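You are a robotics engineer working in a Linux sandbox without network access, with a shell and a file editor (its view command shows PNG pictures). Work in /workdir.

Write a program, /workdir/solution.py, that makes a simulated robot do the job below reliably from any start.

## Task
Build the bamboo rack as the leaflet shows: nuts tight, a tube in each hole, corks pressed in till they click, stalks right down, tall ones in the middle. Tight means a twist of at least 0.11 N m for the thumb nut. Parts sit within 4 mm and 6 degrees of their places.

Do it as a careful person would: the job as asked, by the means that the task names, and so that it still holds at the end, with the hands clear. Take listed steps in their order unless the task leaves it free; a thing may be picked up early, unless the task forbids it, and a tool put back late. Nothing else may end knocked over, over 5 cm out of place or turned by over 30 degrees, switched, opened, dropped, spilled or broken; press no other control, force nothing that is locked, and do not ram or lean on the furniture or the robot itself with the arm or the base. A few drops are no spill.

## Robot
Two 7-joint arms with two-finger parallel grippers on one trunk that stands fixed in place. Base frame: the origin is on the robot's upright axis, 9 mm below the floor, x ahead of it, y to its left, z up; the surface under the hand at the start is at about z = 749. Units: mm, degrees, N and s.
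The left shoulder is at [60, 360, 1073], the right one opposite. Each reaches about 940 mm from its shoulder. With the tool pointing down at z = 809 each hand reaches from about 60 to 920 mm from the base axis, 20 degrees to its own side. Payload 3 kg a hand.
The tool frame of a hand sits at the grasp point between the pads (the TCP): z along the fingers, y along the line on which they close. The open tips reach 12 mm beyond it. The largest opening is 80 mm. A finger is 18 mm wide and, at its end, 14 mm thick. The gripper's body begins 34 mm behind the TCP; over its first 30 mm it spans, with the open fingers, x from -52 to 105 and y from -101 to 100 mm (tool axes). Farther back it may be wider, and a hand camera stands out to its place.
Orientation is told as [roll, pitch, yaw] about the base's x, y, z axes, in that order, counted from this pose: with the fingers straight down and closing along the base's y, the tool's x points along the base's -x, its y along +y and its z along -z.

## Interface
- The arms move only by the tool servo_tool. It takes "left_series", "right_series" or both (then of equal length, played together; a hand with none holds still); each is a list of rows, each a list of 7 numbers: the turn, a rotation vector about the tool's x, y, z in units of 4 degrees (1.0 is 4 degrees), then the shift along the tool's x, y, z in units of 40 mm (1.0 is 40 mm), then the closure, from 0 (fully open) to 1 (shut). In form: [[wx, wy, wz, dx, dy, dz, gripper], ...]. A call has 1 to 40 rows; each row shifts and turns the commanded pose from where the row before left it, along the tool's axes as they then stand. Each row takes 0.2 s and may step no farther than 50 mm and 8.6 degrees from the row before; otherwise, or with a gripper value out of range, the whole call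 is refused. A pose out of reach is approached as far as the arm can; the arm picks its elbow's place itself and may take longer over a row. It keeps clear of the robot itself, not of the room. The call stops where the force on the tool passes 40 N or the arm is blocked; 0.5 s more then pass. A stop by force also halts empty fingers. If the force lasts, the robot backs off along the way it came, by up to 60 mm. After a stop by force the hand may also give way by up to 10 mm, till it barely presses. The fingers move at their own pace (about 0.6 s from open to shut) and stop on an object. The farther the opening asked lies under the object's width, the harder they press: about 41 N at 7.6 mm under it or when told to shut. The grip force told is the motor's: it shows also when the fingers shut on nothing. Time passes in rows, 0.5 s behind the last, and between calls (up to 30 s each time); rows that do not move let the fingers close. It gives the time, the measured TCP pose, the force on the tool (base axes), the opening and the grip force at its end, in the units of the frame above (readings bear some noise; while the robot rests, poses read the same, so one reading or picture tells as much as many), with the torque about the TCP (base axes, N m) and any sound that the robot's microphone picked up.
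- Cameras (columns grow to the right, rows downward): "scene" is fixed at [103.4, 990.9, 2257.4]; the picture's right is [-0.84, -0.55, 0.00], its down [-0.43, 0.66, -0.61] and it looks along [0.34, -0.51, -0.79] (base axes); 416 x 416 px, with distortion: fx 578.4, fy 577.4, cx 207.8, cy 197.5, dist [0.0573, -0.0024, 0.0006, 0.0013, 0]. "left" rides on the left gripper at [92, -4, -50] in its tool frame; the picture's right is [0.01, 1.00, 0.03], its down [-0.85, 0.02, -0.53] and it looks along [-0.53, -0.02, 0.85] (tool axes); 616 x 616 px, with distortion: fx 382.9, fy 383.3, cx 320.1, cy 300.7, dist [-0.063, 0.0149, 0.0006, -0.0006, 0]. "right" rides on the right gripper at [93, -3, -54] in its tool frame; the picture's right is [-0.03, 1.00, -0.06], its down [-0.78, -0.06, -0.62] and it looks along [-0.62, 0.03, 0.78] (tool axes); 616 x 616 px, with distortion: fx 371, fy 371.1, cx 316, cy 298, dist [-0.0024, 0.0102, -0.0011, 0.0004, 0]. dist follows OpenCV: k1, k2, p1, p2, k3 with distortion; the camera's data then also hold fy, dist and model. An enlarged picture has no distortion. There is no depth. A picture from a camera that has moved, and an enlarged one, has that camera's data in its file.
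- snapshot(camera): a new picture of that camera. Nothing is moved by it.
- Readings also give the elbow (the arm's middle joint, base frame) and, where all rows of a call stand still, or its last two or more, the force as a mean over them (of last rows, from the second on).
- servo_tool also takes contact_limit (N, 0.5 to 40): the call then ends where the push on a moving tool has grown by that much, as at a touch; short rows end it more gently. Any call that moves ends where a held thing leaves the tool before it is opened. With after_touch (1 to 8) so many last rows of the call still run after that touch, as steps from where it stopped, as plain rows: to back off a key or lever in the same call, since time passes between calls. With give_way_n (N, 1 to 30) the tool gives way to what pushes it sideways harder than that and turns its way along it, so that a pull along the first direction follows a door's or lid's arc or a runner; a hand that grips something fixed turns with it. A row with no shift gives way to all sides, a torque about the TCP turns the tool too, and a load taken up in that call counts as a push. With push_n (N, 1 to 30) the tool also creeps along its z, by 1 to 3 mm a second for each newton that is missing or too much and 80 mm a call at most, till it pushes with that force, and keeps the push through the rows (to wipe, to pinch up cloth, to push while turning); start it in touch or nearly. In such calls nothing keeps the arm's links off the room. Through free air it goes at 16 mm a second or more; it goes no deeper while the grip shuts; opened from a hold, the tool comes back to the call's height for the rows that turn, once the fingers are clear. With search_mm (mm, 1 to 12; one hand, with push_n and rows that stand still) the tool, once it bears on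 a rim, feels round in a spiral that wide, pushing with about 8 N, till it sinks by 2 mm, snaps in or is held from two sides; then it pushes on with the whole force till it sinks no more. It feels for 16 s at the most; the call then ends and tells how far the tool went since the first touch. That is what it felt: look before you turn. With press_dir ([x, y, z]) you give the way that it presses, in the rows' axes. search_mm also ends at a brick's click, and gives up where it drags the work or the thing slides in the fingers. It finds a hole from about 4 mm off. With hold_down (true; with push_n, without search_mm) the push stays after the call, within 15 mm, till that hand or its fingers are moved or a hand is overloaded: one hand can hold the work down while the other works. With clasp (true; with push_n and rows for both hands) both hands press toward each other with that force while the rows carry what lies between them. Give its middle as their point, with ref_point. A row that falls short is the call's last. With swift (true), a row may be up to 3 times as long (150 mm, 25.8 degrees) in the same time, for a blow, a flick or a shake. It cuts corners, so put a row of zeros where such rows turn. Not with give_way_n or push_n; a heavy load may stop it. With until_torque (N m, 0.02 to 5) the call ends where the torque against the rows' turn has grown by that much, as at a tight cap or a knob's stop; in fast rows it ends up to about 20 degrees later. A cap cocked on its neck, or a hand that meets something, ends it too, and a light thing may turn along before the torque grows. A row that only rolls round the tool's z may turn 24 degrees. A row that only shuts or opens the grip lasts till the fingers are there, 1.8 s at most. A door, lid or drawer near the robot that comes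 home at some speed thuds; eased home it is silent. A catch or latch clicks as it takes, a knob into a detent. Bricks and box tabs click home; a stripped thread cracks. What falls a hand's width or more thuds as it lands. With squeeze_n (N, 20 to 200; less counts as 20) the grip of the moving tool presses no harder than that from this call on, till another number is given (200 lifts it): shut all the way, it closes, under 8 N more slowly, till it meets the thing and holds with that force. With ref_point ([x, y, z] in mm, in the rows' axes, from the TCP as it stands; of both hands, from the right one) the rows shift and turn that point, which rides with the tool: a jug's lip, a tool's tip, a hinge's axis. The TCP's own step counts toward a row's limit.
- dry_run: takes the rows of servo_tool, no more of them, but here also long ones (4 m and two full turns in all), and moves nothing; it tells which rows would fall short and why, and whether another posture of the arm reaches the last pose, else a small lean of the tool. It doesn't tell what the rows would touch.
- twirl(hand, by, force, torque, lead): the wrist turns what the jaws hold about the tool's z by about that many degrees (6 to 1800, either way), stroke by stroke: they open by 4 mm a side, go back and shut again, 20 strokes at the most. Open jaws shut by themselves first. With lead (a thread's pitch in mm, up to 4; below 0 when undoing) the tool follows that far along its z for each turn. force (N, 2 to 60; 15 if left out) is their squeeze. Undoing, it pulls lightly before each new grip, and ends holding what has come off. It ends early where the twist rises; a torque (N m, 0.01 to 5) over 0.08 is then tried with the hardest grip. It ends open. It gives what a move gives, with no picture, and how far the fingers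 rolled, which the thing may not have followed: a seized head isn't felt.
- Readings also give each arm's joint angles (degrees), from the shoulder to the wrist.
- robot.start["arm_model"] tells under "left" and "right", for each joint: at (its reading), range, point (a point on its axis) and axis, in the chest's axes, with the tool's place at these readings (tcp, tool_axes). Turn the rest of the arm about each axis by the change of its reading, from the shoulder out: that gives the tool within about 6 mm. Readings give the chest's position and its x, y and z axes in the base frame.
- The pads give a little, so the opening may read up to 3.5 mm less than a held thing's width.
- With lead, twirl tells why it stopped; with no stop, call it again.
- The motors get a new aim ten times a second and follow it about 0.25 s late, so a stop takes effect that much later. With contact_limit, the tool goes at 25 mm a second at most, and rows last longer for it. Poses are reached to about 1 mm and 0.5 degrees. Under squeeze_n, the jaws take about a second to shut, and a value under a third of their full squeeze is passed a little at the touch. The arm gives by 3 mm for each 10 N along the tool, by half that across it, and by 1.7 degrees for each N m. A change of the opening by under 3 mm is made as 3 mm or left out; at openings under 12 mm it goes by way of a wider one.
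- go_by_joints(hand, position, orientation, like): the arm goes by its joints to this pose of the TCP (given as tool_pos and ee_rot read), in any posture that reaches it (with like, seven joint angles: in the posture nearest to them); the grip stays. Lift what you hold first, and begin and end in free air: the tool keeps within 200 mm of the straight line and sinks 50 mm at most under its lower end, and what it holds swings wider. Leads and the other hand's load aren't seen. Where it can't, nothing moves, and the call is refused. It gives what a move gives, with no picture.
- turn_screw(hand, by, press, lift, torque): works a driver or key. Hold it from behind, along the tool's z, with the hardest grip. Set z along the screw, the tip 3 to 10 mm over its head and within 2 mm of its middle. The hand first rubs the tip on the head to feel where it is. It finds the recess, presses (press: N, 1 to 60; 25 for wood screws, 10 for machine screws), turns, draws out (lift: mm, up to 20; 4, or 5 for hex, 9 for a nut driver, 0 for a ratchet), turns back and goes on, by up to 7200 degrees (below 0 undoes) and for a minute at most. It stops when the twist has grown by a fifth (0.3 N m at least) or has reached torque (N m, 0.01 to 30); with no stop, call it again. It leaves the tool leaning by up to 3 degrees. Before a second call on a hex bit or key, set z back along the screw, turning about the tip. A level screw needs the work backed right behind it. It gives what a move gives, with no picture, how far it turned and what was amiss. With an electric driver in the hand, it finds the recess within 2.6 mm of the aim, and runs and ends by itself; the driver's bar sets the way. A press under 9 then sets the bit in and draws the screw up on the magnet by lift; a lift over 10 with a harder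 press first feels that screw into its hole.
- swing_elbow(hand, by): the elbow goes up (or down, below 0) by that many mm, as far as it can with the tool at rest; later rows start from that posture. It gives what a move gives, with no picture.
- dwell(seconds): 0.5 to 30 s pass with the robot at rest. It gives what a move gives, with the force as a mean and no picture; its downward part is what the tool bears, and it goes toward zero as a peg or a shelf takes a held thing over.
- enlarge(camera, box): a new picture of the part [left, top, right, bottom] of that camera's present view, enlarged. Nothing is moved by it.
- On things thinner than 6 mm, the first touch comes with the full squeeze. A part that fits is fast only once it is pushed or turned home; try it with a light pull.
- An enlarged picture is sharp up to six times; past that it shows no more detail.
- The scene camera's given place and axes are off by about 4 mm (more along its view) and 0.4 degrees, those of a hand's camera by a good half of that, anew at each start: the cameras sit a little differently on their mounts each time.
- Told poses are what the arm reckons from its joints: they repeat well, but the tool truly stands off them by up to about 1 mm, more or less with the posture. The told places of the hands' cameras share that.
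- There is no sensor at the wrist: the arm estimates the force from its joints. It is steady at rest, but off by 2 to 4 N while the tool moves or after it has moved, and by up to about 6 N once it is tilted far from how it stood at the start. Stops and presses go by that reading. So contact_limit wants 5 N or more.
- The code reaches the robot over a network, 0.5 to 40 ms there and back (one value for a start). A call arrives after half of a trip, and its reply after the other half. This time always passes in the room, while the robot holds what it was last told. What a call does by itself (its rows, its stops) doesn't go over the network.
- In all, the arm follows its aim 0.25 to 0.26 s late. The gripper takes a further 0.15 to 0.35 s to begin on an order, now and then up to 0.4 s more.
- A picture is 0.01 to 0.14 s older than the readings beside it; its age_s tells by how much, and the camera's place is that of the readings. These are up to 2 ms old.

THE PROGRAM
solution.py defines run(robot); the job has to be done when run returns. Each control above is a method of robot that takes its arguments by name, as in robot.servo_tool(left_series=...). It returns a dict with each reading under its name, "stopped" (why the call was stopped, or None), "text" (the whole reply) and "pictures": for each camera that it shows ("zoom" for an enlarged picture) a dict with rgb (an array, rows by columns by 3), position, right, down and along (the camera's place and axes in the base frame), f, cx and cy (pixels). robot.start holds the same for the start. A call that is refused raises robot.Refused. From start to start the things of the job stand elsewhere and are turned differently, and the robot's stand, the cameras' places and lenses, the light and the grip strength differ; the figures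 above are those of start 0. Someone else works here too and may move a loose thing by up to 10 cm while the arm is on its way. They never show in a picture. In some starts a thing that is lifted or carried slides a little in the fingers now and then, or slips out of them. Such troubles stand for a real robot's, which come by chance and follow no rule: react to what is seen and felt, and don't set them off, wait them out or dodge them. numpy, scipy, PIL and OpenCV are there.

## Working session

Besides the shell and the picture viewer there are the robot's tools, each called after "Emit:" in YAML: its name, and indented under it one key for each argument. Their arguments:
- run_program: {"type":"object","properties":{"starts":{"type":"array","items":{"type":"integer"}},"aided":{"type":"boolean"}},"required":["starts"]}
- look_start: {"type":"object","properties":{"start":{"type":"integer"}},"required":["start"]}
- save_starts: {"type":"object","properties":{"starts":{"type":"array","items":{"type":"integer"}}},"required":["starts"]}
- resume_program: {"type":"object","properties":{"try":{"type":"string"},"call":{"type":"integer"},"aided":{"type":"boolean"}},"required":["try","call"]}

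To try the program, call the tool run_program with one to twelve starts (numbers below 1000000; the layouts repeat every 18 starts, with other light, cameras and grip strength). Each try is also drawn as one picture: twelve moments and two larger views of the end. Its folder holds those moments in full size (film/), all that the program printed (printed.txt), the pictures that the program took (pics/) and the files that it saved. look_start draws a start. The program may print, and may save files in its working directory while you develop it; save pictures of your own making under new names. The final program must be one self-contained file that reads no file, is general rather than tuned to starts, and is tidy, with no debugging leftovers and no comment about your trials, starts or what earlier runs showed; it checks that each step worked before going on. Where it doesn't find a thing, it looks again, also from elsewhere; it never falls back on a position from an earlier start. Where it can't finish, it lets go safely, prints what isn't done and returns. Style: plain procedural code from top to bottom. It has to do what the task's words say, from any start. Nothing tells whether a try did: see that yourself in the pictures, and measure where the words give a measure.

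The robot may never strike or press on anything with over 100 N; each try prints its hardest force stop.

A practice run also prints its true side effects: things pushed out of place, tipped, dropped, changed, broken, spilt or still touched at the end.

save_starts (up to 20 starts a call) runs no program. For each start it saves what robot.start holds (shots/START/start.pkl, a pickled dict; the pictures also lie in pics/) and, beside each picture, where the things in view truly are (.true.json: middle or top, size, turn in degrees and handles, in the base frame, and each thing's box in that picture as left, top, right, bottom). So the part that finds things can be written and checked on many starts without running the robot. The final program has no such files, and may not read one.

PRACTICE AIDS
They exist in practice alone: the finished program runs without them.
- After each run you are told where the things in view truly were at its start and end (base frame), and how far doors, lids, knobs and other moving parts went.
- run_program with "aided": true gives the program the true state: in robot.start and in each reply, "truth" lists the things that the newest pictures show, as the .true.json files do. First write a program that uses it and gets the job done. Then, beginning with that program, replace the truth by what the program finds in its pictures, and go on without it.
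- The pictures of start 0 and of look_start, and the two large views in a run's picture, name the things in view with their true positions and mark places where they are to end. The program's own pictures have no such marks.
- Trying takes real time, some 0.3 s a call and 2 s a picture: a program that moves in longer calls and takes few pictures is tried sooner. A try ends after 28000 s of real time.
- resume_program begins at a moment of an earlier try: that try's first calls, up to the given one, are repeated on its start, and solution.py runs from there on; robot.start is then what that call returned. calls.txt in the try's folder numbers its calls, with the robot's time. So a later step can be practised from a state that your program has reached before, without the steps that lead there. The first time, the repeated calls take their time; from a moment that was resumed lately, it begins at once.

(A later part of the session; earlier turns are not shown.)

```bash
cd /workdir; cat dev/src/50_find.py
```

```text
# ---------------------------------------------------------------- finding things

def best_of(bodies, count=1):
    return sorted(bodies, key=lambda body: -body.score)[:count]


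def sweep(body, views, centre, reach, count):
    """Slides a body over a level area; returns it at the places where its outline matches best."""
    steps = span(50, 2.0)
    shifts, found = grid(steps, steps, [0]), []
    for tile in grid(span(reach[0] + 49, 100), span(reach[1] + 49, 100)) + centre[:2]:
        there = placed(body, pose_of([*tile, body.pose[2, 3]], body.pose[:3, :3]))
        total, seen = np.zeros(len(shifts)), np.full(len(shifts), 0.5)
        for view in views:
            free = look_up(view.free, project(view, middle_of(there) + shifts)) > 0
            if free.any():
                total[free] += agreement(view, *outline(there, view.pose[:3, 3], 6.0), shifts[free])[1].mean(1)
                seen += free
        match = (total / seen).reshape(len(steps), -1)
        peaks = np.flatnonzero((match >= cv2.dilate(match, np.ones((7, 7)))) & (match > 0.15))
        found += [thing(body.kind, shifted(there.pose, shifts[k]), match.flat[k]) for k in peaks]
    return best_of(found, count)


def rows_of_four(found, spacing):
    """Poses of the rows of four evenly spaced things that best explain what was found, the best first."""
    places, weights = np.array([body.pose[:3, 3] for body in found]), np.array([body.score for body in found])
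    rows = []
    for a, b in combinations(places, 2):
        gaps = round(np.linalg.norm(b - a) / spacing)
        if 1 <= gaps <= 3 and abs(np.linalg.norm(b - a) / gaps / spacing - 1) < 0.09:
            for first in range(gaps - 3, 1):
                row = a + (first + np.arange(4))[:, None] * (b - a) / gaps
                near = np.exp(-(np.linalg.norm(row[:, None] - places, axis=2) / 6) ** 2)
                rows.append(Record(pose=pose_of(row.mean(0), turn(UP, heading(b - a))), score=(near * weights).max(1).mean(),
                                   scale=np.linalg.norm(b - a) / gaps / spacing))
    return best_of(rows, len(rows))


def find_boards(kind, views, centre, reach, heights, resize=False):
    """The base or the rail, found by its row of holes; the likeliest first."""
    top, scale, boards = CIRCLES[kind][0][1], now.scale, []
    slant = 0 if kind == "base" else 0.3 if resize else 5
    for height in heights:
        tried = []
        holes = sweep(thing("hole", pose_of(UP * (height + top * scale))), views, centre, reach, 40)
        for row in rows_of_four(holes, 50 * scale):
            if len(tried) < 4 and all(np.linalg.norm(row.pose[:3, 3] - place) > 10 for place in tried):
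                tried.append(row.pose[:3, 3])
                now.scale = scale * row.scale if resize else scale
                board = thing(kind, shifted(row.pose, -UP * top * scale))
                board = refined(board, views, 6, (slant, slant, 3), reaches=(4, 3, 2, 1, 0.5), spacing=4.0, resize=resize)
                board.scale, now.scale = now.scale, scale
                boards.append(board)
    return best_of(boards, len(boards))


def find_mat(holder, views, centre):
    """A mat and its four holders, which stand along its far edge."""
    found = sweep(thing(holder, pose_of(UP * (now.table + MAT * now.scale))), views, centre, (200, 200), 30)
    for row in rows_of_four(found, 60 * now.scale)[:1]:
        axes = row.pose[:3, :3] @ turn(UP, 0 if row.pose[0, 1] > 0 else 180)
        holders = [refined(thing(holder, shifted(row.pose, x * now.scale * axes[:, 0])), views, (3, 3, 0.5))
                   for x in (-90, -30, 30, 90)]
        mat = thing("mat", pose_of(row.pose[:3, 3] - now.scale * (69 * axes[:, 1] + MAT * UP), axes))
        return [refined(mat, views, (5, 5, 0.3), (0, 0, 1.5), spacing=6.0)] + holders
    return []


def edge_near(a, b, views, direction, reach):
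    """How far along the direction the clearest straight edge lies from the line a to b, and how clear it is."""
    line, steps = line_edge(a, b, 8.0), span(reach, 1.0)
    total, count = np.zeros(len(steps)), np.full(len(steps), 20.0)
    for view in views:
        shown = line[look_up(view.free, project(view, line[:, :3])) > 0]
        pixels, match = agreement(view, shown[:, :3], shown[:, 3:], steps[:, None] * direction)
        total += (match * look_up(view.free, pixels)).sum(1)
        count += look_up(view.free, pixels).sum(1)
    return steps[(total / count).argmax()], (total / count).max()


def find_table_edge(views, behind):
    """A pose on the table's front edge, ahead of a point on the table; its x axis points onto the table."""
    edges = []
    for yaw in span(24, 0.75):
        pose = pose_of([*behind[:2], now.table], turn(UP, yaw)) @ pose_of([-190, 0, 0])
        way, score = edge_near(*to_world(pose, [[0, -250, 0], [0, 250, 0]]), views, pose[:3, 0], 130)
        edges.append(Record(pose=pose @ pose_of([way, 0, 0]), score=score))
    return best_of(edges)[0].pose


def find_leaflet(points, views):
    """The leaflet as a solid: the steep plane that holds most of the points above the table."""
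    points = points[(abs(points - [1000, now.base.pose[1, 3], now.table + 200]) < [300, 700, 185]).all(1)]
    best = points[:0]
    for a, b, c in np.random.default_rng(0).choice(points, (500, 3)) if len(points) else []:
        normal = unit(np.cross(b - a, c - a))
        members = points[abs((points - a) @ normal) < 2.5]
        if abs(normal[0]) > 0.5 and len(members) > len(best):
            best = members
    if len(best) < 40:
        return []
    best = best[cKDTree(best).query(best, 12)[0][:, -1] < 45]
    back = np.linalg.eigh(np.cov(best.T))[1][:, 0]
    back = back * np.sign(back[0])
    across = unit(np.cross(UP, back))
    pose = pose_of(best.mean(0), np.c_[back, across, np.cross(back, across)])
    low, high = to_local(pose, best).min(0), to_local(pose, best).max(0)
    foot = (now.table - pose[2, 3]) / pose[2, 2]
    right, left = (y + edge_near(*to_world(pose, [[0, y, foot], [0, y, foot + 250]]), views, across, 45)[0]
                   for y in (low[1] - 30, high[1] + 30))
    solids = [(False, 59, (left + right) / 2, 61, (left - right) / 2 + 2, foot, max(high[2] + 40, foot + 380))]
    return [make_body("leaflet", pose, solids)]


def support_at(point):
    """The height of the table or of the mat that lies there."""
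    inside = [[point[0], point[1], now.table + 3]]
    return now.table + MAT * now.scale * any(distance_to(body, inside)[0] < 0 for body in now.scenery if body.kind == "mat")


def axis_points(body, count=8):
    return to_world(body.pose, np.linspace(0.1, 0.9, count)[:, None] * UP * length_of(body.kind))


def accept(candidates, others, count, least):
    """The best candidates that rest on something and do not stand inside each other or inside the others."""
    taken = []
    for body in best_of(candidates, len(candidates)):
        rivals = [other for other in (*others, *taken) if other.kind not in ("mat", HOLDER.get(body.kind))]
        if body.score > least and all(distance_to(other, axis_points(body)).min() > body.solids[0][3] / 2 for other in rivals):
            skin = to_world(body.pose, surface(with_leaves(body).solids, 4.0))
            gaps = [skin[:, 2].min() - now.table] + [distance_to(other, skin).min() for other in (*others, *taken)]
            if gaps[0] > -8 and min(gaps) < 4.5:
                taken.append(body)
    return taken[:count]


def find_small(kind, views, centre, reach, others, count):
    """Sleeves, nuts or corks: upright if there are enough of those, else on any face."""
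    length, radius = length_of(kind), thing(kind, np.eye(4)).solids[0][3]
    lying = [turn(UP, yaw) @ turn(Y_AXIS, 90) for yaw in (range(0, 180, 10) if kind == "sleeve" else range(0, 360, 20))]
    fallen = [pose_of(UP * radius, axes) for axes in lying] + [pose_of(UP * length, turn(Y_AXIS, 180))] * (kind != "sleeve")
    on_table = [(rise, centre, reach) for rise in (0, MAT)]
    on_rack = [(rise, now.base.pose[:3, 3], (130, 130)) for rise in (POCKET_FLOOR, BASE_TOP, RAIL_TOP)]
    candidates, upright = [], [np.eye(4)]
    for poses, areas, least in ((upright, on_table, 0.55), (fallen, on_table, 0.42), (upright + fallen, on_rack, 0.42)):
        rough = [body for pose, (rise, *area) in product(poses, areas)
                 for body in sweep(thing(kind, shifted(pose, UP * (now.table + rise * now.scale))), views, *area, 15)
                 if accept([body], others, 1, 0)]
        candidates += [refined(body, views, 2.5, (8, 8, 0) if 0 < tilt(body.pose) < 179 else 0, others) for body in best_of(rough, 3 * count + len(poses))]
        found = accept(candidates, others, count, least)
        if len(found) == count:
            break
    return found


def greenness(view, point):
    """How much greener than its surroundings each pixel is, for things about as far away as the point."""
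    if not hasattr(view, "green"):
        logs = np.log(cv2.GaussianBlur(view.rgb.astype(np.float32), (0, 0), 1.2) + 12)
        width = int(np.clip(70 * view.f / np.linalg.norm(view.pose[:3, 3] - point), 31, 301))
        green = logs @ np.float32([-0.78, 1, -0.22])
        around = cv2.morphologyEx(green, cv2.MORPH_OPEN, np.ones((width, width)))
        view.green = green - np.maximum(around + np.median(green - around), np.percentile(green, 85))
    return view.green


def tinted(points, views, level, others=()):
    """For each point, the share of the views in which it looks green."""
    green, seen = np.zeros((2, len(points)))
    for view in views:
        pixels = project(view, points)
        free = look_up(view.free, pixels) * ~hidden(points, view.pose[:3, 3], [body for body in others if body.kind not in HOLDER])
        green += free * np.clip(look_up(greenness(view, points[len(points) // 2]), pixels) / level - 0.5, 0, 1)
        seen += free
    return green / np.maximum(seen, min(3, len(views)))


def run_through(points, middle, axis, radius):
    """Which points lie along a line, in the unbroken run that is nearest to its middle."""
    along = (points - middle) @ axis
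    near = ((points - middle) ** 2).sum(1) - along ** 2 < radius ** 2
    ordered = np.sort(np.r_[along[near], 0])
    breaks = ordered[:-1][np.diff(ordered) > 14] + 1
    return near & (along > breaks[breaks < 0].max(initial=-np.inf)) & (along < breaks[breaks > 0].min(initial=np.inf))


def straight_runs(points, radius, shortest):
    """Splits points into straight runs of about that radius; gives the middle and the direction of each."""
    chance, runs = np.random.default_rng(0), []
    while len(runs) < 10 and len(points) > 20:
        sample = points[chance.permutation(len(points))[:2000]]
        lines = [((a + b) / 2, unit(b - a)) for a, b in chance.choice(sample, (1500, 2))
                 if 0.5 * shortest < np.linalg.norm(b - a) < 2 * shortest]
        middle, axis = max(lines, key=lambda line: run_through(sample, *line, radius).sum(), default=(0 * UP, UP))
        for _ in range(3):
            members = points[run_through(points, middle, axis, radius + 1.5)]
            if len(members) < shortest * radius ** 2 / 60:
                return runs
            middle, axis = members.mean(0), np.linalg.eigh(np.cov(members.T))[1][:, 2]
        runs.append((middle, axis * np.sign(axis[2] + 1e-9)))
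        points = points[~run_through(points, middle, axis, radius + 7)]
    return runs


def stalk_along(line, views, others):
    """The stalk on the axis of a pose. Its green length, pale nodes and dark leaves tell its kind and which way it lies."""
    axis, steps = line[:3, 2], span(260, 1.0)
    points = line[:3, 3] + steps[:, None] * axis
    red, seen = np.zeros(len(steps)), 1e-6
    for view in views:
        facing = points + 5.5 * unit(np.cross(axis, np.cross(view.pose[:3, 3] - points, axis)))
        free = look_up(view.free, project(view, facing)) * ~hidden(facing, view.pose[:3, 3], others)
        profile = np.log(look_up(view.rgb[..., 0], project(view, facing)) + 12.0)
        red += free * np.clip(profile - np.median(profile[abs(steps) < 50]), -0.4, 0.4)
        seen += free
    red, green = red / seen, tinted(points, views, STALK_TINT, others)
    node = np.clip(5 * (red - np.maximum(np.roll(red, 5), np.roll(red, -5))), 0, 1) * np.roll(green, 6) * np.roll(green, -6)
    upright, best = axis[2] > 0.9, (40, None)
    for kind, way in product(STEM, (1,) if upright else (1, -1)):
        stalk, stem = thing(kind, pose_of(line[:3, 3], turn_onto(UP, way * axis))), STEM[kind] * now.scale
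        feet = (support_at(line[:3, 3]) - line[2, 3]) / axis[2] + span(4, 0.5) if upright else span(70, 0.5) - way * stem / 1.6
        along = way * (steps - feet[:, None])
        merit = (((along > 0) & (along < stem + 32)) @ (green - 0.1 - 0.5 * (seen > 1)) - 4 * ((along > stem + 2) & (along < stem + 17)) @ (red * green)
                 + 25 * sum(np.interp(feet + way * z, steps, node - 0.3 * (seen > 1)) for _, z, _ in stalk.circles))
        if merit.max() > best[0]:
            best = merit.max(), placed(stalk, shifted(stalk.pose, feet[merit.argmax()] * axis))
    return best[1]


def tube_along(line, views, others):
    """The tube on the axis of a pose. Its open end is where one looks through one wall instead of two."""
    axis, length = line[:3, 2], length_of("tube")
    tube = thing("tube", shifted(line, -axis * length / 2))
    slides = span(25, 0.5)[:, None] * axis
    tube = placed(tube, shifted(tube.pose, slides[scores([tube], views, slides, others).argmax()]))
    paling = []
    for view, (end, inward) in product(views, ((to_world(tube.pose, UP * length), -axis), (tube.pose[:3, 3], axis))):
        slant = np.tan(np.arcsin(min(0.85, abs(unit(end - view.pose[:3, 3]) @ axis))))
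        pixels = project(view, end + np.array([[0], [5 * slant], [16 * slant + 2], [20 * slant + 2]]) * inward)
        paling.append(look_up(greenness(view, end), pixels) @ [-1, -1, 1, 1] * (slant > 0.45) * look_up(view.free, pixels).all())
    top, foot = (np.mean([p for p in paling[k::2] if p] or [0]) for k in (0, 1))
    return tube if top > foot or axis[2] > 0.9 else placed(tube, tube.pose @ pose_of(UP * length, turn(X_AXIS, 180)))


def find_long(kind, views, centre, reach, others, count):
    """Tubes, or stalks of either length, standing or lying: found by their colour, then fitted by their outline."""
    level, along = (STALK_TINT, stalk_along) if kind in STEM else (TUBE_TINT, tube_along)
    points = grid(span(reach[0], 6), span(reach[1], 6), np.arange(4, length_of(kind) + 12, 6)) + [*centre[:2], now.table]
    points = points[tinted(points, views, level) > 0.45]
    for body in others:
        points = points[distance_to(body, points) > (30 if body.kind in STEM and kind == "tube" else 0)]
    points = np.vstack([(points[:, None] + grid(*[(-1.5, 1.5)] * 3)).reshape(-1, 3), [*centre[:2], now.table]])
    points = points[tinted(points, views, level, others) > 0.8]
    candidates, half = [], thing(kind, np.eye(4)).solids[0][6] / 2
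    runs = straight_runs(points, thing(kind, np.eye(4)).solids[0][3], 0.6 * length_of(kind))
    if kind == "tube":
        runs += [(middle_of(body), UP) for body in sweep(thing(kind, pose_of(UP * (now.table + 4))), views, centre, reach, 30)
                 if tinted(axis_points(body), views, level).mean() > 0.75][:8]
    for middle, axis in runs:
        body = thing(kind, pose_of(middle - half * axis, turn_onto(UP, axis)))
        body = refined(body, views, (5, 5, 0.1), (8, 8, 0), others, reaches=(5, 4, 2.5, 1.5), spacing=4.0)
        body = along(shifted(body.pose, half * body.pose[:3, 2]), views, others) if body.score > 0.15 else None
        if body and tinted(axis_points(body), views, level, others).mean() > 0.65:
            candidates.append(refined(body, views, 1.5, (2, 2, 0), others, reaches=(1.5, 0.8, 0.4)))
    return accept(candidates, others, count, 0.33)
```

```bash
cd /workdir; cat dev/src/70_moves.py
```

```text
# ---------------------------------------------------------------- moving and looking

def rest_pose(hand):
    """Where a hand waits: aside, or over its half of the table if it holds something."""
    if load_of(hand):
        return drawn_in(hand, pose_of([680, now.base.pose[1, 3] + 340 * SIDE[hand], now.table + 370], tool_axes()))
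    return pose_of([380, SIDE[hand] * 520, 1150], tool_axes())


def passes(hand, way):
    """Whether a way keeps clear of the other arm."""
    other = OTHER[hand]
    bodies = arm_bodies(other, tool(other), joints(other)) + ([with_leaves(held_part())] if load_of(other) else [])
    margin = clearance(*arm_skin(hand, tool(hand), joints(hand), 80, load_of(hand)), bodies, 45) - 8
    return all(clearance(*arm_skin(hand, pose, angles, 80, load_of(hand)), bodies, margin) >= margin for pose, angles in way)


def retire(hand):
    if miss(hand, rest_pose(hand)) > 20:
        travel(hand, rest_pose(hand))


def straighten(hand, pose, posture):
    """Puts an arm that has drifted out of its posture back into it, high over a pose."""
    height = np.array([now.table + 380])
    follow(hand, [ladder(hand, tool(hand), joints(hand), height)[0][0]])
    high, posture = ladder(hand, pose, posture, height)[0]
    orientation = Rotation.from_matrix(high[:3, :3] @ tool_axes()).as_euler("xyz", degrees=True).tolist()
    with suppress(now.robot.Refused):
        call("go_by_joints", hand=hand, position=high[:3, 3].tolist(), orientation=orientation, like=posture.tolist())


def travel(hand, goal, width=None, make_room=True):
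    """Takes a hand through free air to a pose; the other arm makes room first."""
    over, down = route(hand, goal, max(opening(hand), width or 0))
    if make_room and not passes(hand, over + down):
        travel(OTHER[hand], rest_pose(OTHER[hand]), make_room=False)
    follow(hand, [pose for pose, _ in over], rest=0)
    check_hold(hand)
    if miss(hand, over[-1][0]) > 15 or abs(joints(hand) - over[-1][1]).max() > 45:
        note("drifted", miss(hand, over[-1][0]), joints(hand), over[-1][1])
        straighten(hand, *over[-1])
        down = sum(route(hand, goal, max(opening(hand), width or 0)), [])
    follow(hand, [pose for pose, _ in down], width, rest=max(1, 4 - len(down)))
    check_hold(hand)
    if miss(hand, goal) > 5:
        raise Setback("the arm fell short")


def check_hold(hand):
    """Raises a setback if what the hand held has left it."""
    if load_of(hand) and opening(hand) < now.held.width - 5:
        kind, now.held, now.unsure = now.held.kind, None, True
        raise Setback(f"the {kind} slipped out")


def look(hand, point=None, radius=0):
    """A view from a hand's camera; with a point, enlarged to that many mm around it."""
    hands = [gripper(tool(h), opening(h)) for h in HANDS]
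    if point is None:
        return make_view(now.robot.snapshot(camera=hand)["pictures"][hand], hand, hands)
    lens = camera_at(hand, tool(hand))
    half = np.clip(radius / pixel_size(lens, point), lens.size / 12, lens.size / 2 - 1)
    middle = np.clip(project(lens, point), half, lens.size - half)
    box = np.r_[middle - half, middle + half].astype(int).tolist()
    return make_view(now.robot.enlarge(camera=hand, box=box)["pictures"]["zoom"], hand, hands)


def camera_at(hand, pose):
    return placed(now.lens[hand], pose @ now.camera[hand] @ now.camera_error[hand])


def look_from(hand, point, azimuth, elevation, distance):
    pose = drawn_in(hand, view_pose(hand, np.array(point, float), azimuth, elevation, distance))
    travel(hand, shifted(pose, UP * max(0, now.table + 290 - pose[2, 3])), 80)
    return look(hand)


def find_base():
    """Looks over the table until the base shows; gives its rough place and the views taken."""
    views = []
    for aside, hand in product((0, 250, -250), HANDS):
        aim = np.array([710, 80 + aside + 60 * SIDE[hand], now.table])
        views.append(look_from(hand, aim, -35 * SIDE[hand], 55, 520))
        found = [board for view in views[-2:] for board in find_boards("base", [view], aim, (250, 400), [now.table], True)]
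        if hand == HANDS[-1] and found and best_of(found)[0].score > 0.6:
            return best_of(found)[0], views
    raise Setback("the base is nowhere to be seen")


def mat_middle(hand):
    return np.array([740, now.middle + 290 * SIDE[hand], now.table])


def overview():
    """Views of the table from many sides, taken by the free hands."""
    views = []
    for hand in HANDS[::-1]:
        if not load_of(hand):
            retire(OTHER[hand])
            views += [look_from(hand, mat_middle(hand) + SIDE[hand] * aside * Y_AXIS, SIDE[hand] * azimuth, elevation, distance)
                      for aside, azimuth, elevation, distance in SURVEY]
    return views


def survey():
    """Looks at the whole table, calibrates the cameras on it and finds everything."""
    now.base, views = find_base()
    now.middle = now.base.pose[1, 3]
    views += overview()
    points = calibrate(views)
    now.scale = now.base.scale
    base, shifts = thing("base", now.base.pose), grid(span(24, 2), span(24, 2), span(30, 2))
    base = placed(base, shifted(base.pose, shifts[scores([base], views, shifts, spacing=8.0).argmax()]))
    now.base = refined(base, views, 4, (0, 0, 3), spacing=4.0, resize=True)
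    if now.base.score < 0.5:
        raise Setback("the base is not where it seemed to be")
    now.table = now.base.pose[2, 3]
    centre, reach = np.array([780, now.base.pose[1, 3], now.table]), (300, 640)
    now.parts = [rail for rail in find_boards("rail", views, centre, reach, [now.table + 17.5], True)[:1] if rail.score > 0.6]
    now.scale = now.parts[0].scale if now.parts else now.scale
    now.base = refined(thing("base", now.base.pose), views, 1, (0, 0, 1), spacing=4.0)
    now.table_edge = find_table_edge(views, now.base.pose[:3, 3])
    now.scenery = find_leaflet(points, views)
    for holder, hand in (("tube holder", "left"), ("stalk holder", "right")):
        mat = find_mat(holder, views, mat_middle(hand))
        now.scenery += mat
        now.rests += [thing("rests", body.pose) for body in mat[:holder == "tube holder"]]
    for kind in ("short stalk", "tube", "cork", "sleeve", "nut"):
        find_missing(kind, views, centre, reach)
    note("survey", now.scale, now.table, [(body.kind, body.pose, body.score) for body in all_but()])
    show("survey", views[3:7:3] + views[9:13:3], all_but())


def missing(kind):
    """How many parts of a kind are unaccounted for; both kinds of stalk count together."""
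    kinds = STEM if kind in STEM else (kind,)
    known = [part.kind for part in now.parts] + [name for name, _, _ in now.mounted]
    return sum(step[0] in kinds for step in STEPS) - sum(name in kinds for name in known)


def find_missing(kind, views, centre, reach):
    if missing(kind) > 0 and kind == "rail":
        heights = now.table + np.array([17.5, 0, 8, 22, 13])
        now.parts += [rail for rail in find_boards(kind, views, centre, reach, heights)[:1] if rail.score > 0.55]
    elif missing(kind) > 0:
        now.parts += (find_long if kind in HOLDER else find_small)(kind, views, centre, reach, all_but(), missing(kind))


def sighted(body, views, others=None, reach=8.0):
    """A resting body, found again near where it was."""
    others, middle = others or all_but(body), pose_of(middle_of(body))
    shifts = grid(span(reach, 0.7), span(reach, 0.7), [0])
    yaws = span(4, 1.0) if body.kind in ("base", "rail") or tilt(body.pose) > 20 else [0]
    turned = [placed(body, middle @ pose_of(0, turn(UP, yaw)) @ inverse(middle) @ body.pose) for yaw in yaws]
    match = np.array([scores([one], views, shifts, others, 3.0) for one in turned]) - 0.002 * np.linalg.norm(shifts, axis=1)
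    yaw, shift = np.unravel_index(match.argmax(), match.shape)
    body = placed(body, shifted(turned[yaw].pose, shifts[shift]))
    body = fit([[body]], [(middle, (2, 2, 0.3), (0, 0, 2))], views, (1.5, 0.8, 0.5, 0.3), others)[0][0]
    body.score = scores([body], views, others=others)[0]
    return body


def find_rack(views):
    """Finds the rack again, also if it has been moved."""
    base = sighted(now.base, views)
    if base.score < 0.5:
        kind, height = ("rail", RAIL_FOOT) if ("rail", 0, RAIL_FOOT) in now.mounted else ("base", 0)
        for board in find_boards(kind, views, now.base.pose[:3, 3], (250, 250), [now.table + height * now.scale])[:1]:
            yaw = heading(board.pose[:3, 0] * np.sign(board.pose[:3, 0] @ now.base.pose[:3, 0]))
            now.base = thing("base", pose_of([*board.pose[:2, 3], now.table], turn(UP, yaw))) if board.score > 0.35 else now.base
        base = sighted(now.base, views)
    note("rack", base.score, base.pose)
    if base.score < 0.4:
        raise Setback("the rack is nowhere to be seen")
    now.base = base


def seen_at(step, views):
    """The part of a step as the views show it in its place or above that, with how far it rises above it."""
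    others = [now.base] + [body for other, body in zip(now.mounted, rack()[1:]) if other != step]
    depth = ENTRY[step[0]] - step[2]
    part = thing(step[0], entry_of(step) @ on_base(0, -depth))
    shifts = grid(span(3, 0.75), span(3, 0.75), np.r_[np.arange(-2, 9, 0.5), np.arange(9, depth + 2)])
    match = scores([part], views, shifts, others) - np.minimum(0.003 * np.linalg.norm(shifts, axis=1), 0.05)
    seen = placed(part, shifted(part.pose, shifts[match.argmax()]))
    seen = refined(seen, views, 1, 1, others, reaches=(1.2, 0.8, 0.5, 0.3))
    seen.rise = seen.pose[2, 3] - part.pose[2, 3] if seen.score > 0.35 else np.inf
    note("in place", step, seen.score, difference(part.pose, seen.pose) * [1, 1, 1, 57, 57, 57])
    show("check", views[:3], [seen] + others)
    return seen


def judge(step, views):
    """Counts the part of a step as mounted, or as loose if it is stuck above its place; tells whether it shows at all."""
    seen = seen_at(step, views)
    if seen.rise < 3 + PROUD.get(step[0], 0) and tilt(seen.pose) < (1 if step[0] == "rail" else 5):
        now.mounted[step] = inverse(now.base.pose) @ entry_of(step) @ on_base(0, step[2] - ENTRY[step[0]])
        fast = step[0] not in PROUD or (step[0] == "cork" and now.clicked and seen.rise < 1.3)
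        now.unfastened = None if fast else step
    elif seen.rise < np.inf:
        now.parts.append(seen)
    return seen.rise < np.inf


def take_stock():
    """Looks at the table anew and brings what is known of the rack and the loose parts up to date."""
    views = overview()
    find_rack(views)
    if not now.held:
        now.parts = [seen for seen in [sighted(part, views, reach=3.0) for part in now.parts] if seen.score > 0.42]
        for seat in open_seats():
            if missing(seat.kind) > 0:
                judge(seat.step, views)
        for kind in ("rail", "short stalk", "tube", "cork", "sleeve", "nut"):
            find_missing(kind, views, np.array([740, now.middle, now.table]), (340, 640))
    note("stock", [(body.kind, body.pose, body.score) for body in now.parts])
    show("stock", views[1::3], all_but())
    now.unsure = False


def watch(hand, spots, work, eye):
    """Puts a hand where its camera sees some spots from another side than an eye does.

    The other hand is to work there in the given poses.
    """
    other, point = OTHER[hand], spots.mean(0)
    worker = [body for pose, angles in zip(work, solve(other, np.array(work), joints(other))[0])
              for body in arm_bodies(other, pose, angles)]
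    marks = np.vstack([spots - 10 * UP, spots + 8 * UP])
    opaque = [body for body in obstacles() if body.kind in (*STEM, "cork") and distance_to(body, spots).min() > 5]
    poses = [tool(hand)] + [view_pose(hand, point, *place) for place in product(range(0, 360, 15), (20, 32), (340, 420, 520))]
    angles, costs = postures(hand, poses)
    for k in np.flatnonzero(np.isfinite(costs)):
        lens = camera_at(hand, poses[k])
        toward = point - lens.pose[:3, 3]
        unseen = abs(project(lens, marks) / lens.size - 0.5).max(1) > 0.42
        unseen |= hidden(marks, lens.pose[:3, 3], opaque + [worker[0], gripper(poses[k], 80)])
        costs[k] += (24 * unseen.mean() + 10 * (unit(toward * [1, 1, 0]) @ unit(point - eye)) ** 2
                     + np.linalg.norm(toward) / 150 + (k > 0) * (1.5 + abs(angles[k] - joints(hand)).max() / 100))
    for k in np.argsort(costs)[:np.isfinite(costs).sum()]:
        skin = arm_skin(hand, poses[k], angles[k], 80)
        if clearance(*skin, obstacles(), 30) >= 30 and clearance(*skin, worker, 55) >= 55:
            if k == 0 or passes(hand, sum(route(hand, poses[k], 80), [])):
                note("watch", hand, k, costs[k], poses[k])
                return travel(hand, poses[k], 80) if k else None
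    retire(hand)
```

```bash
cd /workdir; cat dev/src/80_steps.py
```

```text
# ---------------------------------------------------------------- the job

def lower(hand, goal, limit):
    """Lowers the tool to a pose, slowly at first and at last, until it is there or meets something."""
    depth = max(tool(hand)[2, 3] - goal[2, 3], 0)
    heights = np.unique(np.clip(np.r_[0:6:2, 6:depth - 12:5, depth - np.arange(2, 13, 2)], 0, depth))
    if not follow(hand, [shifted(goal, UP * height) for height in heights[::-1]], contact_limit=limit):
        now.aim[hand] = at_height(goal, tool(hand)[2, 3])


def pick_up(plan):
    """Looks at the part once more from close by, takes it and lifts it clear."""
    hand, part = plan.hand, plan.pick.body
    travel(hand, backed(plan.pick.pose, APPROACH), plan.pick.width)
    view = look(hand)
    seen, now.unsure = sighted(part, [view]), True
    note("sighted", part.kind, seen.score, difference(part.pose, seen.pose))
    show("pick", [view], [seen])
    if seen.score < 0.4:
        raise Setback(f"the {part.kind} is not where it was")
    grasp = seen.pose @ inverse(part.pose) @ plan.pick.pose
    follow(hand, [backed(grasp, 35)], pace=15, rest=0)
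    if not follow(hand, [backed(grasp, way) for way in (6, 4, 2, 0)], pace=5, contact_limit=8):
        note("touched", miss(hand, grasp))
        if miss(hand, grasp) > 4:
            raise Setback(f"something is in the way of the {part.kind}")
        follow(hand, [shifted(grasp, UP)], pace=5)
    set_jaws(hand, 0, squeeze_n=20 if part.kind in STEM else 200)
    if not -4.5 < opening(hand) - plan.grip.width < 2:
        set_jaws(hand, plan.pick.width)
        raise Setback(f"the jaws missed the {part.kind}")
    now.held = Record(hand=hand, kind=part.kind, width=opening(hand), tries=0, pose=inverse(tool(hand)) @ grasp @ inverse(plan.grip.pose))
    now.held.pose[1, 3] = inverse(plan.grip.pose)[1, 3]
    now.parts, now.unsure = [other for other in now.parts if other is not part], False
    if part.kind != "base":
        follow(hand, [shifted(tool(hand), UP * way) for way in (5, 15, 30, 48)])
        check_hold(hand)


def release(hand, width):
    set_jaws(hand, width)
    now.held = None
    follow(hand, [backed(tool(hand), APPROACH)], pace=20)


def slide_base(plan):
    """Pinches the base between a hole and its edge and slides it to where the arms reach all of it."""
    pick_up(plan)
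    follow(plan.hand, [shifted(plan.put.pose, UP)], pace=12)
    pose = held_part().pose
    now.base = thing("base", pose_of([*pose[:2, 3], now.table], turn(UP, heading(pose[:3, 0]))))
    release(plan.hand, plan.put.width)
    seen = sighted(now.base, [look(plan.hand)])
    note("slid", seen.score, difference(now.base.pose, seen.pose) * [1, 1, 1, 57, 57, 57])
    now.base, now.unsure = (seen, False) if seen.score > 0.6 else (now.base, True)


def set_down(put):
    hand = now.held.hand
    travel(hand, shifted(put.pose, UP * 25))
    lower(hand, shifted(put.pose, -UP * 0.5), 6)
    now.parts.append(thing(now.held.kind, put.body.pose))
    release(hand, put.width)


def put_aside():
    """Sets the held part down at a free place, as gently as the way it lies in the fingers allows."""
    spots = free_spots(held_part())
    for drop in (0, 4, 8, 16, 32):
        if put := plan_put([placed(spot, shifted(spot.pose, UP * drop)) for spot in spots]):
            now.unsure |= drop > 0
            return set_down(put)
    raise Setback(f"there is no place for the {now.held.kind}")


def search_hold(views):
    """Finds roughly how the held part lies in the fingers and where the rack stands."""
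    hand, part, group = tool(now.held.hand), held_part(), rack()
    shifts = grid(span(8, 0.7), [0], span(10, 0.7)) @ hand[:3, :3].T
    angles = span(0 if part.kind in ("nut", "cork") else 12, 1.5)
    swings = [thing(part.kind, hand @ pose_of(0, turn(Y_AXIS, angle)) @ now.held.pose) for angle in angles]
    match = np.array([scores([body], views, shifts, group) for body in swings])
    match -= 0.004 * (np.linalg.norm(shifts, axis=1) + abs(angles)[:, None])
    swing, shift = np.unravel_index(match.argmax(), match.shape)
    now.held.pose = inverse(hand) @ shifted(swings[swing].pose, shifts[shift])
    shifts = grid(span(6, 0.7), span(6, 0.7), [0])
    now.base = placed(now.base, shifted(now.base.pose, shifts[scores(group, views, shifts, [held_part()]).argmax()]))


def measure_hold(views, step):
    """Fits the held part, the rack and the part that is to take it in to the views, and notes where they are."""
    hand, host = tool(now.held.hand), host_of(step)
    in_fingers = (hand, (1.5, 0.7, 1.5), (0.5, 0.5 if step[0] in PROUD else 2, 0.5))
    on_table = (now.base.pose, (2, 2, 0.7), (0, 0, 0.5))
    (part,), others = fit([[held_part()], rack()], [in_fingers, on_table], views, (1.5, 0.8))
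    base, rack_score = others[0], scores(others, views, others=[part])[0]
    taker = others.pop(list(now.mounted).index(host) + 1 if host else 0)
    loose = taker.kind in ("tube", "cork")
    if loose:
        taker, shifts = placed(taker, base.pose @ on_base(*host[1:])), grid(span(3, 0.5), span(3, 0.5), [0])
        taker.pose = shifted(taker.pose, shifts[scores([taker], views, shifts, [part, *others], 1.5).argmax()])
    play = (entry_of(step), (1, 1, 0.3), (1.0 * loose, 1.0 * loose, 0))
    (part,), (taker,) = fit([[part], [taker]], [in_fingers, play], views, (1.2, 0.8, 0.5, 0.3), others, 1.5)
    part.score = scores([part], views, others=[taker, *others])[0]
    note("measured", part.score, difference(now.held.pose, inverse(hand) @ part.pose) * [1, 1, 1, 57, 57, 57], "rack", rack_score, difference(now.base.pose, base.pose)[[0, 1, 2, 5]] * [1, 1, 1, 57], "host", scores([taker], views, others=[part, *others])[0], (to_world(taker.pose, UP * length_of(taker.kind)) - to_world(base.pose @ on_base(*host[1:]), UP * length_of(taker.kind))) if host else "")
    show("align", views, [part, taker, *others])
    if rack_score < 0.3:
        now.unsure = True
        raise Setback("the rack is not where it was")
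    now.held.pose, now.base = inverse(hand) @ part.pose, base if host else taker
    if host:
        now.mounted[host] = inverse(base.pose) @ taker.pose
    return part.score


def side_views(step, work):
    """Views of the held part over its seat. The free hand looks from two sides if the holding one cannot see the seat."""
    hand, spots, length = now.held.hand, mouths(step), length_of(step[0])
    views = [look(hand)]
    in_the_way = views[0].hands + [with_leaves(held_part())] * (step[0] != "tube")
    shown = look_up(views[0].free, project(views[0], spots)) * ~hidden(spots, views[0].pose[:3, 3], in_the_way)
    for _ in range(1 if shown.all() and now.held.tries == 1 else 2):
        watch(OTHER[hand], spots, [tool(hand), *work], views[-1].pose[:3, 3])
        views += [look(OTHER[hand], spot + UP * length / 8, 42 + length / 6) for spot in spots]
    return views


def line_up(step, work):
    """Brings the held part upright and exactly over its seat; gives the tool's pose at which its foot meets the rack."""
    hand, kind = now.held.hand, step[0]
    for _ in range(3):
        views = side_views(step, work)
        search_hold(views)
        clear = measure_hold(views, step) > 0.27
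        part, entry = held_part().pose, entry_of(step)
        if kind == "rail":
            entry = entry @ pose_of(0, turn(UP, 0 if entry[:3, 0] @ part[:3, 0] > 0 else 180))
        else:
            entry[:3, :3] = turn_onto(part[:3, 2], UP) @ part[:3, :3]
        error, goal = difference(part, entry), entry @ inverse(now.held.pose)
        note("error", error * [1, 1, 1, 57, 57, 57])
        near = clear and np.hypot(*error[:2]) < 5 and np.degrees(np.linalg.norm(error[3:])) < 2.5
        follow(hand, [shifted(goal, UP * HOVER / (1 + near))], pace=10)
        check_hold(hand)
        if near:
            return goal
    raise Setback(f"the {kind} would not line up")


def wiggle(hand, home, reach):
    """Presses a part that has caught on a rim lightly down and circles it, wider and wider, to let it slip in."""
    pressing = at_height(home, tool(hand)[2, 3] - 1.7)
    spiral = [reach * min(1, angle / 720) * turn(UP, angle)[:, 0] for angle in range(0, 1000, 45)]
    follow(hand, [shifted(pressing, aside) for aside in (*spiral, 0)], pace=10, rest=0)


def dab(hand, home, reach):
    """Dabs a cork down at places all round until it slips in; circling it would only drag its loose tube along."""
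    for k in range(1, 13):
        caught, aside = tool(hand)[2, 3] - home[2, 3], reach * np.sqrt(k / 30) * turn(UP, 137.5 * k)[:, 0]
        if caught > 2.4:
            over = shifted(home, aside + UP * (caught + 2.2))
            follow(hand, [at_height(now.aim[hand], over[2, 3]), over], pace=6, rest=0)
            follow(hand, [shifted(home, aside + UP)], pace=2, rest=0)


def mount(put):
    """Takes the held part to its seat, lowers it in, wiggling it where it catches, and sees that it is there."""
    hand, step = now.held.hand, put.body.step
    kind, depth = step[0], entry_of(step)[2, 3] - put.body.pose[2, 3]
    now.held.tries += 1
    travel(hand, shifted(put.pose, UP * (depth + HOVER)))
    home, now.clicked = shifted(line_up(step, [put.pose, backed(put.pose, APPROACH)]), -UP * depth), False
    for reach in (1.2, 1.6, 2.0, None):
        lower(hand, shifted(home, -UP * 1.2), 9)
        short = tool(hand)[2, 3] - home[2, 3]
        note("inserted", difference(home, tool(hand)))
        if short < 2.7 or opening(hand) < now.held.width - 5 or (kind in GRIP_HEIGHTS and short < 20 and not reach):
            break
        if not reach or (kind in STEM and short > depth - 6):
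            follow(hand, [shifted(home, UP * (depth + HOVER))], pace=6)
            raise Setback(f"the {kind} would not go in")
        dab(hand, home, reach) if kind == "cork" else wiggle(hand, home, reach)
    if kind == "cork":
        click_in(hand)
    release(hand, put.width)
    now.unsure = not judge(step, close_ups(hand, step))


def close_ups(hand, step):
    """Views of a step's place from the hand over it and from the watching one."""
    kind, middle = step[0], middle_of(thing(step[0], now.base.pose @ on_base(*step[1:])))
    return [look(hand), look(OTHER[hand], middle, 150 if kind == "rail" else 35 + length_of(kind) / 2)]


def inspect(hand, step):
    """Where a mounted part stands and how far it rises above its place; it no longer counts as mounted if it has gone."""
    seen = seen_at(step, close_ups(hand, step))
    if seen.rise > PROUD[step[0]] + 4:
        del now.mounted[step]
        now.unfastened, now.unsure = None, True
        raise Setback(f"a {step[0]} has left its place")
    return seen


def click_in(hand):
    """Presses on a cork harder and harder until it clicks or the fingers slide down it, then eases off."""
    start = tool(hand)
    for _ in range(12):
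        if not now.clicked and now.read[hand + "_contact_force"][2] < 31 and miss(hand, start) < 6:
            follow(hand, [shifted(now.aim[hand], -2 * UP)], pace=1.5, rest=0)
    follow(hand, [at_height(now.aim[hand], tool(hand)[2, 3] - 0.5)], pace=4)


def go_over(step, height, width):
    """Brings the handier tool, pointing down, over a mounted part, for work that high above its foot; gives the hand."""
    part = thing(step[0], pose_of((now.base.pose @ now.mounted[step] @ on_base(0, PROUD[step[0]]))[:3, 3]))
    grip = Record(pose=pose_of(UP * height, tool_axes()), width=width)
    around = [body for body in obstacles() if np.linalg.norm(body.pose[:3, 3] - part.pose[:3, 3]) > 10]
    ways = [(easiest(stance, around), hand) for hand in HANDS for stance in stances(hand, part, [grip])]
    ways = [(way.cost + miss(hand, way.pose) / 100, hand, way.pose) for way, hand in ways if way.cost < np.inf]
    if not ways:
        now.unsure = True
        raise Setback(f"a {step[0]} is out of reach")
    _, hand, pose = min(ways)
    travel(hand, backed(pose, 22), width and width + 10)
    work = [pose @ pose_of(0, turn(UP, spin)) for spin in (range(0, 360, 45) if step[0] == "nut" else (0,))]
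    watch(OTHER[hand], part.pose[None, :3, 3], work, camera_at(hand, tool(hand)).pose[:3, 3])
    return hand


def upright_over(hand, part, height):
    """The tool's pose, turned as it is and pointing straight down, at a height above a part's foot."""
    return pose_of(part.pose[:3, 3] + UP * height, tool_axes(yaw=now.read[hand + "_ee_rot"][2]))


def press_cork(step):
    """Presses a cork in with the shut fingertips until it clicks."""
    height = length_of("cork") + 12
    hand, now.clicked = go_over(step, height, 0), False
    touch = upright_over(hand, inspect(hand, step), height)
    lower(hand, backed(touch, -2), 8)
    click_in(hand)
    follow(hand, [backed(touch, 30)], pace=15)
    if not now.clicked and inspect(hand, step).rise > 1:
        raise Setback("a cork would not click")


def track_rack(hand, step):
    """Takes a hand off a nut and finds the rack again; gives the angle by which the rack has turned along with the nut."""
    set_jaws(hand, 34)
    follow(hand, [backed(tool(hand), 24)], pace=12)
    views, start = [look(hand), look(OTHER[hand])], now.base.pose
    guesses = [start @ on_base(step[1], 0) @ pose_of(0, turn(UP, -angle)) @ on_base(-step[1], 0) for angle in (0, 7, 14)]
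    base = best_of([sighted(thing("base", guess), views, all_but(now.base), 12) for guess in guesses])[0]
    note("tracked", base.score, difference(start, base.pose)[[0, 1, 5]] * [1, 1, 57])
    if base.score < 0.45:
        now.unsure = True
        raise Setback("the rack has moved")
    now.base = base
    return -np.degrees(difference(start, base.pose)[5])


def wrench(hand):
    """Turns a seated nut on by a few small steps with the hardest grip; gives how often it was felt to be tight."""
    set_jaws(hand, 0, squeeze_n=200)
    felt = 0
    for _ in range(5):
        if felt < 2:
            follow(hand, [now.aim[hand] @ pose_of(0, turn(UP, 3.5))])
            felt += now.read[hand + "_wrist_torque"][2] > TWIST
            note("twist", float(now.read[hand + "_wrist_torque"][2]))
    return felt


def tighten(step):
    """Twirls a nut down its rod with a light grip, then wrenches it until it is felt to be tight or takes the rack along."""
    grip = next(way for way in grips("nut") if way.lean == 0)
    hand, caught, felt = go_over(step, grip.pose[2, 3], grip.width), False, 0
    for _ in range(12):
        nut = inspect(hand, step)
        follow(hand, [backed(upright_over(hand, nut, grip.pose[2, 3]), way) for way in (15, 0)], pace=5, contact_limit=9)
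        if caught and nut.rise < 2.5:
            felt, caught = felt + wrench(hand), False
            if track_rack(hand, step) > 2.5 or felt >= 2:
                return
            continue
        if caught and nut.rise > 4:
            call("twirl", hand=hand, by=-120, torque=0.08)
        caught = call("twirl", hand=hand, by=1800, lead=PITCH, torque=0.08)["stopped"]
        track_rack(hand, step)
    raise Setback("a nut would not go tight")


def advance():
    """Does the next thing that the job needs."""
    seats = open_seats()
    checkpoint([seat.step for seat in seats])
    if not now.scenery:
        survey()
    elif now.unsure:
        take_stock()
    elif now.unfastened:
        (tighten if now.unfastened[0] == "nut" else press_cork)(now.unfastened)
        now.unfastened = None
    elif now.held:
        put = now.held.tries < 4 and plan_put(seats)
        mount(put) if put else put_aside()
    elif not now.mounted and (plan := plan_base()):
        slide_base(plan)
    else:
        now.unsure = True
        plan = plan_step(seats)
        now.unsure = False
        note("plan", plan.pick.body.kind, plan.hand, "lean", plan.grip.lean, plan.grip.pose[:3, 3], "pick", plan.pick.pose, plan.pick.width, plan.pick.cost, "put", plan.put.pose, plan.put.width, plan.put.cost, hasattr(plan.put.body, "step"))
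        pick_up(plan)
        (mount if hasattr(plan.put.body, "step") else set_down)(plan.put)


def undone():
    """What the job still lacks, in words."""
    lacking = [f"a {step[0]} is not in its place" for step in STEPS if step not in now.mounted]
    return lacking + ([f"a {now.unfastened[0]} is not fast"] if now.unfastened else [])


def build():
    """Works until the job is done or no longer gets on; then lets go and takes the hands away."""
    fruitless, fewest = 0, len(undone())
    while undone() and fruitless < PATIENCE:
        try:
            advance()
        except (Setback, now.robot.Refused) as setback:
            print("Trying again:", setback)
            note("SETBACK", setback)
        fruitless, fewest = (0, len(undone())) if len(undone()) < fewest else (fruitless + 1, fewest)
    with suppress(Setback, now.robot.Refused):
        if now.held:
            put_aside()
    for hand in HANDS:
        with suppress(Setback, now.robot.Refused):
            retire(hand)
    print("Not done: " + "; ".join(undone()) if undone() else "The rack is built.")


def run(robot):
    start = robot.start
    vars(now).update(robot=robot, read=dict(start), arms=start["arm_model"], closure=dict.fromkeys(HANDS, 0.0),
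                     chest=pose_of(start["chest position"], np.transpose(start["chest axes"])), scale=1.0, table=745.0,
                     camera_error=dict.fromkeys(HANDS, np.eye(4)), scenery=[], rests=[], parts=[], mounted={},
                     held=None, unfastened=None, unsure=False, clicked=False)
    now.base = thing("base", pose_of([700, 0, now.table]))
    now.aim = {hand: tool(hand) for hand in HANDS}
    now.lens = {hand: make_view(start["pictures"][hand], hand, []) for hand in HANDS}
    now.camera = {hand: inverse(tool(hand)) @ now.lens[hand].pose for hand in HANDS}
    build()
```

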